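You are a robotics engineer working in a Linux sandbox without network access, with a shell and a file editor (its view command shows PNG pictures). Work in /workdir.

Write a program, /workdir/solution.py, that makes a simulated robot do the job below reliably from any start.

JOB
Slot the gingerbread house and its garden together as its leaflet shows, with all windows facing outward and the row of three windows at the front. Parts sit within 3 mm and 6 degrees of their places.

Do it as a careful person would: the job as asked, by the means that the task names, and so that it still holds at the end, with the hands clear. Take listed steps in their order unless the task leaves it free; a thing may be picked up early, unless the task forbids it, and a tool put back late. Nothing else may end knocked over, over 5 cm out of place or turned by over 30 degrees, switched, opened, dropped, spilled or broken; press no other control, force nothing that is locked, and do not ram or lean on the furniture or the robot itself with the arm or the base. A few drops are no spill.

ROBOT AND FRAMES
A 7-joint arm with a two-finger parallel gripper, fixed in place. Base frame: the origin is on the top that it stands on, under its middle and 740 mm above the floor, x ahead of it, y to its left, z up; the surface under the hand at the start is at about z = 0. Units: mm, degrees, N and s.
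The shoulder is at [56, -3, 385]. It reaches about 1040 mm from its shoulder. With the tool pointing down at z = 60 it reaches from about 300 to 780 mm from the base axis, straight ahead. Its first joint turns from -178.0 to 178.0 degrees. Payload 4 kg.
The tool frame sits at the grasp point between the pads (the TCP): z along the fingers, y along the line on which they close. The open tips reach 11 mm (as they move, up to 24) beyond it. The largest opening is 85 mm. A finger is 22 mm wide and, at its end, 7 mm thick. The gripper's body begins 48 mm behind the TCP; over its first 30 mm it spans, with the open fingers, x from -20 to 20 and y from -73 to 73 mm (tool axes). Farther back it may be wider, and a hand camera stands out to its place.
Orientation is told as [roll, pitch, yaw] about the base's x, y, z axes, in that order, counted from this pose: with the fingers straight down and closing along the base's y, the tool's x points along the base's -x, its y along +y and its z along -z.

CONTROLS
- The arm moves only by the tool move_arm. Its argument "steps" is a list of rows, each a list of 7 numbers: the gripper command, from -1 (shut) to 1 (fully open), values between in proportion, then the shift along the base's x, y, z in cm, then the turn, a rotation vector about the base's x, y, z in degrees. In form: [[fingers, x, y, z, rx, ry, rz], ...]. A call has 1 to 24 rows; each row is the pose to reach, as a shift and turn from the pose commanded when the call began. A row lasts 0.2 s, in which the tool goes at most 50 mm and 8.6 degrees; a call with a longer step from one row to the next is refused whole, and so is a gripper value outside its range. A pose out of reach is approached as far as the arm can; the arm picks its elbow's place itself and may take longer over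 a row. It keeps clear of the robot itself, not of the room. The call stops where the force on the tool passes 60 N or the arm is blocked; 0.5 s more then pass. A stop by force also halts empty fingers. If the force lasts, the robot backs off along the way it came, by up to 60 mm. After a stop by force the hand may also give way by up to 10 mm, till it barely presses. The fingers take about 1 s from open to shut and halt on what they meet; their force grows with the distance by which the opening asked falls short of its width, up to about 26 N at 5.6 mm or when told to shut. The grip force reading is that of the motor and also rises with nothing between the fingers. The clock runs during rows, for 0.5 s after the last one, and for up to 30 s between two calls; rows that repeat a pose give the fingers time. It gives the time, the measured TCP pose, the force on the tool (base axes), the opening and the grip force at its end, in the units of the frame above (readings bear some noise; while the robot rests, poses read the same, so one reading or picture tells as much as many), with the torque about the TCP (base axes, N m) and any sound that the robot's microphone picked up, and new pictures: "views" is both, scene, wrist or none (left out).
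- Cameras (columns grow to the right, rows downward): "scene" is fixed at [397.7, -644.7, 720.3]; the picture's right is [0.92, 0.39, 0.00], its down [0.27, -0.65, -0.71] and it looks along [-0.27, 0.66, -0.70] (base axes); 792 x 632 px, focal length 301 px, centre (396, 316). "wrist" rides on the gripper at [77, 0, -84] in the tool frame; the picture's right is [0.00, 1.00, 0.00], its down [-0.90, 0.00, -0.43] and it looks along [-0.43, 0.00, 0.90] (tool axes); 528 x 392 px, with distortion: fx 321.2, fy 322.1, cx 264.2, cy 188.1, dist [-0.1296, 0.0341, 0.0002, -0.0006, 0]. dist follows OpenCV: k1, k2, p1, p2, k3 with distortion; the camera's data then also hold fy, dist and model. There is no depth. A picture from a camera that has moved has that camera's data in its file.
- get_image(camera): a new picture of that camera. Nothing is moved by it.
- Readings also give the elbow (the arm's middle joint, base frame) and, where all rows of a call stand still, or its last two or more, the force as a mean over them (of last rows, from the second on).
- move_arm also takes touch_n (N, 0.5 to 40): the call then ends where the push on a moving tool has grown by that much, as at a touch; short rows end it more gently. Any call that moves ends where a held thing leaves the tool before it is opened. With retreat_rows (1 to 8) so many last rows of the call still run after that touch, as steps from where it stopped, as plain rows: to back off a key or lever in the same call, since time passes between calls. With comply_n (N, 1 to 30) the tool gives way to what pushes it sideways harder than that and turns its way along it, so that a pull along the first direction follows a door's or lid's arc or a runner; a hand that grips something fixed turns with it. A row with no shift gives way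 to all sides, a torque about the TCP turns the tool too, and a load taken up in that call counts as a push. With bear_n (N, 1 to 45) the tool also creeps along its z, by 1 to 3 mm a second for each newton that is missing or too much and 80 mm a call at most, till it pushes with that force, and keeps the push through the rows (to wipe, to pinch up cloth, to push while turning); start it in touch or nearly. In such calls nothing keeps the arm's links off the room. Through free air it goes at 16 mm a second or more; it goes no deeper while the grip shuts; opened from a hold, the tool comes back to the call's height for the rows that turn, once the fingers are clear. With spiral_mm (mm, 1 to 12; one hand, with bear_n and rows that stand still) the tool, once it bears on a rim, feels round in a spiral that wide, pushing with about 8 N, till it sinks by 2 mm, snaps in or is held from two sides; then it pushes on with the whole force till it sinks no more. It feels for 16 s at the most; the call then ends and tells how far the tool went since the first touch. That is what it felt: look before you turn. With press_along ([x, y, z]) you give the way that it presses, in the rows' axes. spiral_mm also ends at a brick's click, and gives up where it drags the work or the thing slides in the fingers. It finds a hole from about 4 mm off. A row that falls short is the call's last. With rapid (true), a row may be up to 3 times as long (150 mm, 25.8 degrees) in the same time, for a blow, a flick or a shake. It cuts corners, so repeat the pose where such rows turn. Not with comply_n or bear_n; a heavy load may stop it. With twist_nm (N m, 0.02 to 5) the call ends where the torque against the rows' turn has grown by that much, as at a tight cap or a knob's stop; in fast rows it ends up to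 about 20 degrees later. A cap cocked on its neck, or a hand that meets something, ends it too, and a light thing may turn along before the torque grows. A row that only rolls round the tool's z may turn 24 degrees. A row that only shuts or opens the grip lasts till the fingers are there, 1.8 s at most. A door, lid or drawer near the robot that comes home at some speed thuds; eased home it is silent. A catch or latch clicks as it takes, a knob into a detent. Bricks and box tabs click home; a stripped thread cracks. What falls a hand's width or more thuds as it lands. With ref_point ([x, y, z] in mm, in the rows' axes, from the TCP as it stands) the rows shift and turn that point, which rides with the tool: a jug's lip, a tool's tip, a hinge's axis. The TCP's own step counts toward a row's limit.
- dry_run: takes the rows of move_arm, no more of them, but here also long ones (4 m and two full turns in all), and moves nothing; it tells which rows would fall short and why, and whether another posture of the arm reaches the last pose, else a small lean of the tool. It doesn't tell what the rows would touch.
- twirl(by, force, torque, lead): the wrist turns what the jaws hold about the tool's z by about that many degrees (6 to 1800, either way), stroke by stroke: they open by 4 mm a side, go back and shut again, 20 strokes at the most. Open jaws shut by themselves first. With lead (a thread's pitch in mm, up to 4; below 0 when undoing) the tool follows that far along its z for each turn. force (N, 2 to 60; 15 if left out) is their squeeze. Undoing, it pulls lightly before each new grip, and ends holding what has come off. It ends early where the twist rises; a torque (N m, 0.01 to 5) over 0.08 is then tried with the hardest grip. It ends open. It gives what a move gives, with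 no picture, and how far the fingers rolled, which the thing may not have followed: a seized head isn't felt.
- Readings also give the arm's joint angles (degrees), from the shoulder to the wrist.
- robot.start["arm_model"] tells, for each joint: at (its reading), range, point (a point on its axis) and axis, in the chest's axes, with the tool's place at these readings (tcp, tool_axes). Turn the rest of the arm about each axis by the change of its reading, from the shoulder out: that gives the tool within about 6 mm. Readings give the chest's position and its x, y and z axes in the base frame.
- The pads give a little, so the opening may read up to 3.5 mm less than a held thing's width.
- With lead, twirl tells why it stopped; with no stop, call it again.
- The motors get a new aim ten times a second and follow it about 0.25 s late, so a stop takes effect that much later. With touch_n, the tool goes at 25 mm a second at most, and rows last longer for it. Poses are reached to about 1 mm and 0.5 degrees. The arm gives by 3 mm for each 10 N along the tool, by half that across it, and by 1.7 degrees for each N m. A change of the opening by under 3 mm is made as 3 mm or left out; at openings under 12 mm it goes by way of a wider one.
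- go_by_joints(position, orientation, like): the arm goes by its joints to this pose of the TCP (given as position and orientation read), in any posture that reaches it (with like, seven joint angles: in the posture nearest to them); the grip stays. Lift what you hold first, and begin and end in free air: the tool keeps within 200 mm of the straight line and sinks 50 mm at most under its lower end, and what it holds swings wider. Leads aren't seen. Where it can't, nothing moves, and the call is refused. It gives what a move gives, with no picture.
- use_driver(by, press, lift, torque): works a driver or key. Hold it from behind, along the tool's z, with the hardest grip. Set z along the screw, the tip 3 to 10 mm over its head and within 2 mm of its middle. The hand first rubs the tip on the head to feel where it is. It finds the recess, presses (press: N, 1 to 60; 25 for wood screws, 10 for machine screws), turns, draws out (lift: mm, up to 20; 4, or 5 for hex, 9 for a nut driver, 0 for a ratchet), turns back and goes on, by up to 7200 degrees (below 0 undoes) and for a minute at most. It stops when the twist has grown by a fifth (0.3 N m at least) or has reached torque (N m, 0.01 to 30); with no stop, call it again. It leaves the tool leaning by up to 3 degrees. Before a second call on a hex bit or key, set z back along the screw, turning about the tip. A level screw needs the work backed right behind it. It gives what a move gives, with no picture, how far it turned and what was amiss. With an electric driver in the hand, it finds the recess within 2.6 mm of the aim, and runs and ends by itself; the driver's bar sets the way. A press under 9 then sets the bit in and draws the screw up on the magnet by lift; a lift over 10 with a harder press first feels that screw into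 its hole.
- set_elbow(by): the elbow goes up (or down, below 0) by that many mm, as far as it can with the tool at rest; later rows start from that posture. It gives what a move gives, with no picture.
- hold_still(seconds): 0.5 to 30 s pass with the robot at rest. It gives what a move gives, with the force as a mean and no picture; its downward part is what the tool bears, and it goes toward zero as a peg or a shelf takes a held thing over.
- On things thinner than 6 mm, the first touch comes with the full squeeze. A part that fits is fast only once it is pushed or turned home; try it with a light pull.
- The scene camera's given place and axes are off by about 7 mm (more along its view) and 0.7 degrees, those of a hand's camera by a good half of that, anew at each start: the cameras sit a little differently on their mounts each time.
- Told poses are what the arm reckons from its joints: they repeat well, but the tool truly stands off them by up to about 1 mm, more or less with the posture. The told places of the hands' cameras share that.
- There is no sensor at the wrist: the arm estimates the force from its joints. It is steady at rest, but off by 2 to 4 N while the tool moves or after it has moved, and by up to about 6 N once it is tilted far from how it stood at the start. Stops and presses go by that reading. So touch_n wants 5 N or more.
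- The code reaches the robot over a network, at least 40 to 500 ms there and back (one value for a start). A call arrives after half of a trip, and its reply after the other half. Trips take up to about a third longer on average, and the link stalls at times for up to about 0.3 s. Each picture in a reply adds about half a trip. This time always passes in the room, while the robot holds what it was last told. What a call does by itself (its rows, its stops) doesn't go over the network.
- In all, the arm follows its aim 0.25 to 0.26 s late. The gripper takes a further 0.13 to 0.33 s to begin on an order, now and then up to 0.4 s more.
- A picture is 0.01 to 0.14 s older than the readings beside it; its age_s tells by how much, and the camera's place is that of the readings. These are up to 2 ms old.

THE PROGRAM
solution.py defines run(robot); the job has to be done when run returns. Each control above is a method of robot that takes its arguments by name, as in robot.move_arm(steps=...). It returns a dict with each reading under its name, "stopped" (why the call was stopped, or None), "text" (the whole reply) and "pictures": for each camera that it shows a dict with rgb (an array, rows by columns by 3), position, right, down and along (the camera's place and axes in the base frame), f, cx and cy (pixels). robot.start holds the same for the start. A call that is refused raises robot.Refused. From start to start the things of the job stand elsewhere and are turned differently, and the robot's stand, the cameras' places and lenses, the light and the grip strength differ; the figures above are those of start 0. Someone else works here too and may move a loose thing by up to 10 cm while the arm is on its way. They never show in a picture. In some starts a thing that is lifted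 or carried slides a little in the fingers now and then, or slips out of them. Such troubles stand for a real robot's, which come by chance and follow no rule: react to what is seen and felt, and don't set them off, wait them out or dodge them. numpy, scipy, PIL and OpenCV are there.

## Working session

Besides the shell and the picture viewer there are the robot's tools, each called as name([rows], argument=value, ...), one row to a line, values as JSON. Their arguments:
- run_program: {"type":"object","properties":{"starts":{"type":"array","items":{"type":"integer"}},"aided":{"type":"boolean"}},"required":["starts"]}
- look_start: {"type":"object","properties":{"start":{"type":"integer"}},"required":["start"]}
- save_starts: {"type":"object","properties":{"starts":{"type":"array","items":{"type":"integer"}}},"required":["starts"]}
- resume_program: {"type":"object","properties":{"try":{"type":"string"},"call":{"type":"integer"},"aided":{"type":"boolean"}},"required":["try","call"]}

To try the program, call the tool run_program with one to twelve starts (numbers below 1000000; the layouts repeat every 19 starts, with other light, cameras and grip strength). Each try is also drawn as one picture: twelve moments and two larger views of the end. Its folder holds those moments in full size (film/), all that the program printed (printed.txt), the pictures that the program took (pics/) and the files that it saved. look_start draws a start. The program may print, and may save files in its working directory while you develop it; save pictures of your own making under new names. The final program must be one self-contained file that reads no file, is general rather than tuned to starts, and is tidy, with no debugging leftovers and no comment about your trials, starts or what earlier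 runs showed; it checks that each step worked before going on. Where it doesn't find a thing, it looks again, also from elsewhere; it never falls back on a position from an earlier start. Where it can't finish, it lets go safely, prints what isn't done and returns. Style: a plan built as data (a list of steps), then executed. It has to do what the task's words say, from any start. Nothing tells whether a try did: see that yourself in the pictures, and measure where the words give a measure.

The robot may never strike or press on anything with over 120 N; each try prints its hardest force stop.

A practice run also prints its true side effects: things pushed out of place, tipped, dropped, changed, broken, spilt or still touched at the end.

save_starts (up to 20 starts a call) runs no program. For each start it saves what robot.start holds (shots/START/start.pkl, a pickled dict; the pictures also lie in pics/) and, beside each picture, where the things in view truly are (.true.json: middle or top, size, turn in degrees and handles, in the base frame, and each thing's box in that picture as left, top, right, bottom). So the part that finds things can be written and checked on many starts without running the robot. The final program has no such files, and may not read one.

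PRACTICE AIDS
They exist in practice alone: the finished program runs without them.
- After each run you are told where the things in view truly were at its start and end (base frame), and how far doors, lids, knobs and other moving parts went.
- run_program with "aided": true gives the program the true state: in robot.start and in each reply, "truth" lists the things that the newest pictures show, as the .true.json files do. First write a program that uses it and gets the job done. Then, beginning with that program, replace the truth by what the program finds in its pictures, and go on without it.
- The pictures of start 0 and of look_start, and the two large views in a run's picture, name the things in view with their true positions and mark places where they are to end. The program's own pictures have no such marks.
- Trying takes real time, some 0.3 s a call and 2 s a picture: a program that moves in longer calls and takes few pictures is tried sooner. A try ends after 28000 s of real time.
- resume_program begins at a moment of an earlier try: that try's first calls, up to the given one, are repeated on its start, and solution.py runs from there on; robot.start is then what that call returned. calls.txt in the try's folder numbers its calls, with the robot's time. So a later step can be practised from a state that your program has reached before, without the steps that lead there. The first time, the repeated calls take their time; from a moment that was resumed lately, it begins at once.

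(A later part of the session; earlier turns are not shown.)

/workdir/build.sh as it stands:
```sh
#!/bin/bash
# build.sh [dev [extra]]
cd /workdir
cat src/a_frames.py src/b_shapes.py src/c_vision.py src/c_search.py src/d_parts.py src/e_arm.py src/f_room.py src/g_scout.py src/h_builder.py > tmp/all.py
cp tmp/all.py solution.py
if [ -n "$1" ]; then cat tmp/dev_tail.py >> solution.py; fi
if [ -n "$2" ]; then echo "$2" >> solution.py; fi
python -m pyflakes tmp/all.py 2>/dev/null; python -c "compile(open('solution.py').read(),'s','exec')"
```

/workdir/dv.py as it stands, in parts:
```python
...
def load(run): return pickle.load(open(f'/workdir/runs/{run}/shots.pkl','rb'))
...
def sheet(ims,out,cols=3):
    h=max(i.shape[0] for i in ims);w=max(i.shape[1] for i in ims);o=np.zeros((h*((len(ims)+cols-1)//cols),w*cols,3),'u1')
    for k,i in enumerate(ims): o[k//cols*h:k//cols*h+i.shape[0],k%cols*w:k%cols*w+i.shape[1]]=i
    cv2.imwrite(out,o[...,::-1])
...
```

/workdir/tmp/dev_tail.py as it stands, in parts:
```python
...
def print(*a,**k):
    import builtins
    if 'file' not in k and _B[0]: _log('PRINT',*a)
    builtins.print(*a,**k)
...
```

resume_program(try="030_start65", call=67, aided=true)

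```text
start 65: the program ran to its end; ended at 1276 s after 592 calls; force stops 0; side effects: gb lamp is still touched; picture: runs/032_start65/film.png
truly, at the start (base frame, mm): gingerbread base middle [323.0, 290.0, 12.0], turned 82.0 degrees; gingerbread gable middle [283.0, -146.0, 95.0], turned 93.0 degrees; gingerbread gable middle [276.0, 10.0, 95.0], turned 93.0 degrees; gingerbread front wall middle [378.0, -143.0, 60.0], turned 93.0 degrees; gingerbread back wall middle [370.0, 17.0, 60.0], turned 93.0 degrees; gingerbread roof middle [428.0, 563.0, 14.0], turned -176.0 degrees; chimney stack middle [546.0, 250.0, 15.0], turned 33.0 degrees; wafer chimney pot middle [358.0, 463.0, 15.0], turned -4.0 degrees; biscuit railing middle [544.0, -156.0, 24.0], turned 93.0 degrees; gingerbread roof middle [236.0, 551.0, 14.0], turned 73.0 degrees; chimney stack middle [548.0, 471.0, 15.0], turned -171.0 degrees; wafer chimney pot middle [556.0, 591.0, 15.0], turned 154.0 degrees; biscuit railing middle [539.0, -56.0, 24.0], turned 93.0 degrees; iced biscuit door middle [534.0, 44.0, 39.0], turned 93.0 degrees; gingerbread bay window middle [399.0, 674.0, 28.0], turned -34.0 degrees; tree trunk biscuit middle [467.0, -114.0, 43.0], turned 93.0 degrees
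truly, at the end (base frame, mm): gingerbread base middle [323.0, 290.0, 12.0], turned 82.0 degrees; gingerbread gable middle [275.0, 243.0, 102.0], turned 171.0 degrees; gingerbread gable middle [276.0, 10.0, 95.0], turned 93.0 degrees; gingerbread roof middle [428.0, 563.0, 14.0], turned -176.0 degrees; gingerbread roof middle [236.0, 551.0, 14.0], turned 73.0 degrees; gingerbread bay window middle [344.0, 266.0, 40.0], turned 82.0 degrees; liquorice lamp post middle [180.0, 687.0, 80.0], turned 93.0 degrees; marzipan post box middle [367.0, 728.0, 26.0], turned -31.0 degrees; sweet block middle [230.0, 690.0, 9.0], turned 93.0 degrees; gingerbread house leaflet middle [-8.0, 503.0, 133.0], turned 89.0 degrees
bay window: it has slipped out of the fingers
door: it has slipped out of the fingers
SKIP door a door is nowhere to be seen
left pot: it has slipped out of the fingers
trunk: it has slid in the fingers
crown: it has slid in the fingers
left railing: it has slid in the fingers
~~~^^^^^^
  File "solution.py", line 1847, in insert
    tool=next(t for l in (lean,lean*.7,lean*.4,0) for sg in (1,-1) for k in range(0,360,45) for t in [base@turn(k*Z)@turn(sg*l*s.hold.across)@s.grasp] if s.arm.linkage.strain(t)<4 and s.room.gaps([t],40,10,s.held,s.grasp).min()>=10)
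StopIteration

placed 7 calls 588 pics 212 sim 1275.8 real 1154 cpu 72
```

```bash
cd /workdir; grep -v "  held\|  seat\|  track\|refused\|trim" runs/032_start65/dev.txt | cut -c1-150 | head -90; grep -A3 "DROPPED" runs/032_start65/dev.txt | grep -A3 -B1 "held" | cut -c1-170 | head -20
```

```text
[0|-1|129] choose bay window [399.49 673.06 146.14] 0.0s
[12|2|156]   squeeze 0.9 1.7 37.6 tilt -10 38
[19|4|174] DROPPED [535.   315.35  64.78]
[24|4|179] PRINT bay window: it has slipped out of the fingers
[28|5|190] search bay 0.88[541,334,-13] 0.66[530,283,167] 0.44[603,604,16] 1.2s
[28|5|190] choose bay window [541.23 333.94 -12.73] 1.5s
[41|8|218]   squeeze 0.8 1.0 37.6 tilt 24 38
[49|13|234]   ENTER True
[51|13|238]   PUT BACK
[51|13|238]   SHUNTED [541.56 333.79  32.55] 1.0802654849999995
[59|16|256]   squeeze 0.9 2.0 19.6 tilt 10 20
[69|23|271]   ENTER True
[74|24|280]   sits 1 views [-0.1  -0.67 -0.26 -0.61  0.45  0.64]
[74|24|280] PLACED bay window bay0.95/113 [-0.1  -0.67 -0.26 -0.61  0.45  0.64]
[74|24|280] choose door [534.42  43.29  92.07] 0.0s
[89|27|308]   squeeze 0.8 5.5 8.0 tilt 0 8
[96|29|322] DROPPED [550.12 375.12  81.91]
[100|29|327] PRINT door: it has slipped out of the fingers
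[103|30|331] search door 0.07[551,367,-27] 0.08[586,422,148] 0.05[550,357,158] 0.4s
[106|31|339] search door 0.11[596,413,124] 0.09[542,378,131] 0.05[559,375,-29] 0.6s
[110|32|355] search door 0.08[553,369,147] 0.05[553,368,-32] 0.09[591,426,-49] 0.8s
[171|50|474] search rack 0.67[409,-62,93] 0.64[409,-62,93] 0.64[409,-62,93] 11.1s
[171|50|474] search door 0.30[461,-464,108] 0.32[514,-506,4] 0.21[464,-478,95] 1.9s
[245|72|618] search rack 0.57[409,-62,93] 0.56[409,-62,93] 0.56[409,-62,93] 15.4s
[245|72|618] search door 0.34[532,-480,58] 0.29[463,-463,101] 0.20[465,-481,99] 2.7s
[259|76|655]  ! choose a door is nowhere to be seen [('door', 0.17), ('door', 0.18), ('door', 0.17), ('door', 0.06), ('door', 0.08)]
[259|76|655] PRINT SKIP door a door is nowhere to be seen
[259|76|655] choose left gable [ 281.99 -145.45  -87.62] 0.0s
[274|79|684]   squeeze 0.8 4.4 7.6 tilt 10 8
[283|85|700]   ENTER True
[288|86|710]   sits 1 views [ 0.05  0.11  0.19  0.17 -0.12 -0.42]
[288|86|710] PLACED left gable gable0.89/194 [ 0.05  0.11  0.19  0.17 -0.12 -0.42]
[288|86|710] choose left stack [ 548.09  470.34 -170.88] 0.1s
[298|89|732]   squeeze 0.9 2.3 26.4 tilt 0 27
[307|95|749]   ENTER True
[312|96|757]   sits 1 views [0.52 0.37 0.81 1.14 0.59 0.19]
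[312|96|757] PLACED left stack stack0.98/91 [1.29 0.31 0.85 1.14 0.59 0.19]
[312|96|757] choose left pot [358.74 462.38  16.8 ] 0.6s
[320|99|772]   squeeze 0.8 2.4 12.0 tilt 10 12
[327|101|785] DROPPED [537.86 330.82  55.34]
[331|101|790] PRINT left pot: it has slipped out of the fingers
[334|102|796] search pot 0.54[545,348,81] 0.55[575,343,-100] 0.39[599,-16,-3] 0.4s
[337|103|801] choose left pot [556.8  590.19 134.02] 1.0s
[347|106|830]   squeeze 0.8 2.0 12.0 tilt -10 12
[356|111|845]   ENTER True
[361|112|853]   sits 1 views [-0.31  0.02 -0.24 -0.44  0.81  0.02]
[361|112|853] PLACED left pot pot0.87/30 [ 0.97  0.35 -0.05 -0.44  0.81  0.02]
[361|112|853] choose trunk [ 466.42 -113.64  -87.47] 0.2s
[376|116|881]   squeeze 0.8 5.4 8.0 tilt 20 8
[383|118|894] DROPPED [531.15 356.15  91.49]
[387|119|901] PRINT trunk: it has slid in the fingers
[392|122|910]   ENTER False
[394|124|914]   ENTER False
[396|126|917]   ENTER False
[398|128|921]   ENTER False
[400|130|925]   ENTER False
[402|132|929]   ENTER False
[404|134|933]   ENTER False
[406|136|936]   ENTER False
[408|136|940]   PUT BACK
[408|136|940] choose trunk [ 465.89 -114.11   92.17] 0.2s
[422|139|967]   squeeze 0.8 5.5 8.0 tilt 20 8
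[434|149|988]   ENTER True
[439|150|1000]   sits 1 views [ 0.01  0.4  -0.49  0.15  0.02 -0.32]
[439|150|1000] PLACED trunk trunk0.82/97 [ 0.01  0.4  -0.49  0.15  0.02 -0.32]
[439|150|1000] choose crown [461.21  -4.58  92.54] 0.2s
[454|155|1025]   squeeze 0.8 4.8 8.0 tilt 20 8
[461|157|1038] DROPPED [545.66 370.66  73.33]
[465|158|1044] PRINT crown: it has slid in the fingers
[470|161|1052]   ENTER False
[472|163|1056]   ENTER False
[474|165|1061]   ENTER False
[477|168|1065]   ENTER True
[479|168|1069]   PUT BACK
[479|168|1069] choose crown [460.8   -4.76  91.45] 0.2s
[495|173|1098]   squeeze 0.8 5.3 8.0 tilt 20 8
[504|180|1113]   ENTER True
[509|181|1123]   sits 1 views [ 0.07 -0.77  0.48 -1.04  0.45  0.24]
[509|181|1123] PLACED crown crown0.86/91 [ 0.36 -0.47  0.56 -1.04  0.45  0.24]
[509|181|1123] choose left railing [ 542.4  -155.69  -87.6 ] 0.1s
[524|184|1153]   squeeze 0.8 4.6 8.0 tilt 0 8
[531|186|1167] DROPPED [541.02 366.02  60.14]
[535|187|1172] PRINT left railing: it has slid in the fingers
[541|190|1186]   ENTER False
[544|193|1191]   ENTER True
[546|193|1195]   PUT BACK
[546|193|1195] choose left railing [537.69 -55.73 -87.44] 0.1s
[561|196|1225]   squeeze 0.8 5.3 8.0 tilt 0 8
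[573|206|1249]   ENTER True
[578|207|1259]   sits 1 views [ 0.25 -0.65  0.29 -0.07  0.15  0.53]
[383|118|894] DROPPED [531.15 356.15  91.49]
[387|119|901]   held trunk0.14/82 [-0.1   0.   -0.3  -0.28 -0.1  -0.08] F 1.5 h 69.7 Wz -0.3 best 0.27 [-17.84   0.36   0.36  -0.    20.56  -0.1 ]
[387|119|901] PRINT trunk: it has slid in the fingers
[390|120|906]   held trunk0.13/85 [-0.18 -0.96 -0.14 -1.17  0.01  0.45] F 1.4 h 27.4 Wz -0.5 best 0.4 [-14.45   0.6   -3.34   0.72  15.55  -0.61]
--
[461|157|1038] DROPPED [545.66 370.66  73.33]
[465|158|1044]   held crown0.10/45 [-0.14 -0.26 -0.14 -0.64  0.06  0.83] F 2.6 h 74.2 Wz -0.1 best 0.33 [-3.56 -0.85 -7.66 -0.89  4.26  0.12]
[465|158|1044] PRINT crown: it has slid in the fingers
[468|159|1049]   held crown0.10/48 [-0.13 -0.37 -0.03 -0.38  0.05  0.69] F 1.9 h 6.0 Wz 0.2 best 0.41 [-8.73 -1.13 -5.01 -1.38 13.15 -0.03]
--
[531|186|1167] DROPPED [541.02 366.02  60.14]
[535|187|1172]   held raili0.14/93 [ 0.02 -0.19 -0.01 -0.97 -0.11  0.13] F 2.7 h 46.5 Wz -0.3 SLID 0.82 [  5.79  -0.02 -13.48   0.35  -9.76   0.39]
[535|187|1172] PRINT left railing: it has slid in the fingers
[539|188|1182]   held raili0.18/95 [ 0.22 -0.19 -0.23 -0.55 -0.   -0.02] F 2.7 h 34.4 Wz -1.6 best 0.41 [ 2.49  0.58 -2.89  0.91 10.41  0.  ]
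```

```bash
cd /workdir; cat > tmp/q3.py <<'EOF'
exec(open('/workdir/dv.py').read())
S=load('032_start65')
for i in (29,30,31,32,102,103): print(i,[(t['name'],t['centre'],t['tilt'],t['yaw']) for t in S[i]['truth'] if 'door' in t['name'] or (i>99 and 'pot' in t['name'])])
sheet([S[i]['pictures']['wrist']['rgb'][::-1,::-1,:3] for i in (30,31)],'tmp/o.png',2)
EOF
python tmp/q3.py
```

```text
29 [('iced biscuit door', [542.0, 368.0, 46.0], 17, 45.0)]
30 [('iced biscuit door', [571.0, 397.0, 14.0], 90, 43.0)]
31 [('iced biscuit door', [571.0, 397.0, 14.0], 90, 43.0)]
32 [('iced biscuit door', [571.0, 397.0, 14.0], 90, 43.0)]
102 [('wafer chimney pot', [561.0, 347.0, 6.0], 90, -100.0), ('wafer chimney pot', [556.0, 591.0, 15.0], 0, 154.0), ('iced biscuit door', [571.0, 397.0, 14.0], 90, 43.0)]
103 [('wafer chimney pot', [561.0, 347.0, 6.0], 90, -100.0), ('wafer chimney pot', [556.0, 591.0, 15.0], 0, 154.0), ('iced biscuit door', [571.0, 397.0, 14.0], 90, 43.0)]
```

```bash
cd /workdir; ./build.sh; awk 'length>120{print FILENAME":"FNR": "length": "$0}' src/*.py | cut -c1-190; python - <<'EOF'
import ast,re,collections
src=open('/workdir/solution.py').read();t=ast.parse(src)
names=collections.Counter(re.findall(r'[A-Za-z_][A-Za-z_0-9]*',src))
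defs=set()
for n in ast.walk(t):
    if isinstance(n,(ast.FunctionDef,ast.ClassDef)): defs.add(n.name)
    elif isinstance(n,ast.Name) and isinstance(n.ctx,ast.Store): defs.add(n.id)
    elif isinstance(n,ast.Attribute) and isinstance(n.ctx,ast.Store): defs.add(n.attr)
    elif isinstance(n,(ast.Import,ast.ImportFrom)): defs|={a.asname or a.name for a in n.names}
    elif isinstance(n,ast.arg): defs.add(n.arg)
print([d for d in defs if names[d]<2])
for f in ast.walk(t):
    if isinstance(f,ast.FunctionDef):
        st={n.id for n in ast.walk(f) if isinstance(n,ast.Name) and isinstance(n.ctx,ast.Store)}|{a.arg for a in f.args.args}
        ld={n.id for n in ast.walk(f) if isinstance(n,ast.Name) and isinstance(n.ctx,ast.Load)}
        u=st-ld-{'_','self'}
        if u: print(f.name,u)
print([c for c in re.findall(r'^    (\w+)=\(\(',src,re.M) if src.count(f"'{c}'")==0])
EOF
```

```text
src/b_shapes.py:90: 125:     return slab(outline, z0, z1, colour, holes, 'hollow') + [face for hole in holes for face in patch(hole, floor, 'hollow')]
src/b_shapes.py:170: 122:         u, v = [eye @ axis.T - (self.origin * axis).sum(1) + reach * (rays @ axis.T) for axis in self.axes.swapaxes(0, 1)]
src/b_shapes.py:171: 121:         ray, face = np.nonzero((slope < 0) & (reach > 0) & (abs(u) <= self.extent[:, 0]) & (abs(v) <= self.extent[:, 1]))
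src/b_shapes.py:191: 123:     faces = pitted(centred(231.8, 229.8, 12), 12, BASE_TOP, 'ginger', holes, 12) + slab(centred(254, 254), 0, 11.5, 'dull')
src/b_shapes.py:205: 121:     half = [(23, 0), (25, 2), (25, 11.5), (66, 11.5), (66, 55.3), (62, 61.3), (56, 61.3), (53, 57.3), (53, 36), (44, 36),
src/b_shapes.py:206: 122:             (44, 129.5), (36.4, 135.4), (42, 142.6), (42.1, 146.1), (34.3, 152.1), (31, 151.1), (25.4, 143.8), (6, 158.8),
src/b_shapes.py:212: 122:     return Shape(plate([(47.3, 0), (49.3, 2), (49.3, 24.6), (58.9, 24.6), (58.9, 2), (60.9, 0), (73.9, 0), (73.9, 108.7)],
src/b_shapes.py:226: 133:     return Shape(slab(centred(24, 28, 2), 0, 18, 'crust') + slab(centred(27.2, 31.2, 2.3), 18, 29, 'icing', [circle(12.8)], 'shade'))
src/b_shapes.py:242: 127:     half = [(14, 0), (15, 1), (15, 11.5), (24.9, 11.5), (24.9, 33.5), (20, 39.2), (15, 34.3), (10, 39.2), (5, 34.3), (0, 39.2)]
src/b_shapes.py:243: 123:     return Shape(plate(half, 'chocolate', [face for x in range(-20, 21, 10) for face in bead(x - .8, x + .8, 13.4, 35.8)]))
src/b_shapes.py:260: 123:     trunk=Shape(plate([(9, 0), (10.3, 1.3), (10.3, 24.5), (24.8, 34), (26.9, 52.1), (18.8, 69.8), (6.6, 75.7), (4.7, 72.8),
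src/b_shapes.py:262: 128:     crown=Shape(plate([(4.7, 20.4), (4.7, 2), (6.7, 0), (17.8, 0), (25.6, 10.6), (26.8, 28.3), (18.8, 48.2), (6, 58)], 'lime')),
src/b_shapes.py:265: 126:     pillar_box=Shape(lathe((19.4, 0, 'red'), (21.5, 1, 'red'), (21.5, 33.5, 'hollow'), (21.5, 37, 'red'), (21.5, 45.3, 'red'),
src/b_shapes.py:267: 124:     lamp=Shape(lathe((7, 0, 'black'), (8.8, 1, 'black'), (8.8, 78.7, 'amber'), (16.9, 78.9, 'amber'), (21.9, 93.2, 'black'),
src/b_shapes.py:284: 122:     return np.array(boxes + [(-60, -28, -22, 22, -127, -78), (38, 104, -19, 19, -124, -76), (30, 93, -52, 52, -183, -123),
src/c_search.py:37: 129:         around = shape.point[rim] + ((5 if on_table else 2.5) + shape.radius / 80) * unit(shape.normal[shape.beside[rim]].sum(1))
src/c_search.py:45: 122:             chance = np.bincount(colours[seen])[colours[seen]] ** -.4 * (shape.normal[shape.spot_face[seen]] @ sight) ** 2
src/c_search.py:58: 122:             sight = ((spin(view.camera[:3, 3] - origins[near], -places[near, 2]) - self.middle) @ self.SIGHTS.T).argmax(1)
src/c_search.py:95: 132:             places = places[(apart > 8 + self.shape.radius / 4) | ((turned > 40) & (has_fallen(self.rest) or not self.shape.round))]
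src/c_search.py:103: 130:             places = np.concatenate([places] + [places + self.random.normal(size=places.shape) * size * scale for _ in range(14)])
src/c_vision.py:5: 133:     hue, saturation, value = cv2.cvtColor(cv2.GaussianBlur(rgb.astype('f4') / 255, (0, 0), .6), cv2.COLOR_RGB2HSV).transpose(2, 0, 1)
src/c_vision.py:97: 123:     marked = (normals.prod(1).sum(1) < .82) | (colours[:, 0] != colours[:, 1]) | (shape.beside[:, 0] == shape.beside[:, 1])
src/c_vision.py:101: 123:     index = np.flatnonzero(facing.any(1) & (marked | ~facing.all(1)) & (shape.rank < norm(along) / 3) & view.shows(pixels))
src/c_vision.py:108: 130:     distance, which, colour, normal = [a.reshape(3, len(index), *a.shape[1:]) for a in view.trace(rays, [(shape, pose)] + others)]
src/c_vision.py:116: 128:     return (index[keep], pixels[keep], across[keep], colour[:, keep], normal[:, keep, 2], outward[keep]) if keep.any() else None
src/c_vision.py:124: 127:     profile = np.mean([cv2.remap(view.rgb, lane, None, cv2.INTER_CUBIC, borderMode=cv2.BORDER_REPLICATE) for lane in lanes], 0)
src/c_vision.py:183: 132:                 slopes = [((view.project(apply(pose @ motion(d), points)) - pixels) * across).sum(1) * 100 for d in np.eye(6) / 100]
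src/c_vision.py:187: 124:                 found.append((np.column_stack(slopes + [outward]), variance, (.3 + (colour[0] != colour[1])) / shared ** .5,
src/c_vision.py:211: 140:     return max((fit(views, shape, pose @ motion(np.linalg.cholesky(covariance(spread)) @ step), spread, others, (10, 4, 2), pose, play=play)
src/d_parts.py:65: 122:     lamp=Kind([Hold((0, 0, 79), X, 20.5, 3.5, range(-20, 21, 10), 10)], 16, 'strip', raising=[aslant(38, 9, 6)], lies=86),
src/d_parts.py:69: 126: SLOTS = dict(rack=[shift(x, y, RACK_FLOOR) @ turn(yaw * Z) for yaw in (0, 180) for y in GROOVES for x in range(-140, 141, 4)],
src/e_arm.py:26: 122:         points = np.array(list(model['point']) + [model['tcp']]) @ np.array(start['chest axes']) + start['chest position']
src/e_arm.py:57: 134:         return (np.maximum(1 - np.r_[margin, to_mast - 215] / (25, 10, 12, 70, 15, 10, 60), 0) ** 2).sum() * 4 + abs(posture[5]) / 200
src/e_arm.py:93: 123:             steps = [[2 * self.opening / FULL_OPENING - 1, *(row - self.aim)[:3, 3] / 10, *six_of(row @ inv(self.aim))[3:]]
src/f_room.py:81: 126:             if all(self.gaps([tool], opening, 25, part, grasp).min() >= 25 for tool in ends + self.linkage.sweep(*ends, 2.5)):
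src/f_room.py:125: 141:         picks = [Route(room, part, turned @ grasp, opening, [shift(h * way_up(place)) @ place @ turned @ grasp for h in (hold.hover, 30, 0)])
src/f_room.py:127: 124:         drops = [Route(room, part, turned @ grasp, opening, [seat @ shift(h) @ turned @ grasp for h in approach + (0 * Z,)])
src/g_scout.py:28: 129:         finders.append(Finder(shape, shift(*-apply(tilted, shape.middle)[:2], -apply(tilted, shape.point)[:, 2].min()) @ tilted))
src/g_scout.py:85: 122:             cost = (aside / 25) ** 2 + (steeper / 8) ** 2 + (farther / 40) ** 2 + linkage.strain(camera @ inv(self.mount))
src/g_scout.py:157: 124:                 return np.concatenate([weight @ six_of(inv(base) @ tool @ mount @ seen) for tool, seen, weight in sightings]
src/g_scout.py:161: 126:             self.mount, self.base.pose = self.mount @ motion(change[:6]), upright('base', self.base.pose @ motion(change[6:]))
src/g_scout.py:171: 127:         views = sorted(views, key=lambda view: -view.shows(view.project(points)).mean() / norm(view.camera[:3, 3] - points[0]))
src/g_scout.py:180: 125:             found.pose = found.pose @ top @ turn(-lean * X) @ inv(top)      # a plate can't rest so: its top is what was seen
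src/g_scout.py:184: 123:         """Fits for a thing of this kind that isn't known yet, the likeliest first. One that has been lost may be lying."""
src/g_scout.py:200: 137:             poses = finder.best(views, np.concatenate([finder.guesses(view, allowed) for view in views]), 12 if KINDS[kind].holds else 4)
src/g_scout.py:229: 121:             found = fit([view], thing.shape, thing.pose, (.7, 1, .7, 1, .5, 1), self.room.scene(thing), (6, 3, 2), prior)
src/g_scout.py:234: 131:                 leaning = [self.settle(thing.kind, upright(thing.kind, thing.pose) @ shift(.7 * Z) @ turn(lean * X), [view], thing)
src/h_builder.py:78: 126:         """Tell by its trim which way a part faces, and which of the walls it is. Returns whether the picture settles that."""
src/h_builder.py:83: 125:         twins = [twin for kind in KINDS[part.kind].trims for twin in self.room.all(kind) if twin not in self.placed.values()]
src/h_builder.py:120: 127:         """Set a part down anew, since no grasp suits both it and its seat: standing if that can be, else lying another way."""
src/h_builder.py:133: 139:         poses = [shift(x, y, 0) @ turn((yaw + more) * Z) @ rest for x, y, yaw in places for more in range(0, turns, 180 if holder else 45)]
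src/h_builder.py:216: 123:             self.descend(shift(15 * up) @ origin.pose @ shift(aside * Y) @ inv(part.pose) @ self.arm.aim, origin.pose, .15)
src/h_builder.py:249: 125:         base = fit([view], self.base.shape, self.base.pose, (1.5, 1.5, .5, .15, .15, .4), self.room.scene(self.base, *hosts),
src/h_builder.py:312: 121:         hand = frame(part.shape.high[2] * Z, self.first_grasp[:3, 0], self.first_grasp[:3, 2]) @ shift(-fingertip(0) * Z)
['run']
[]
```

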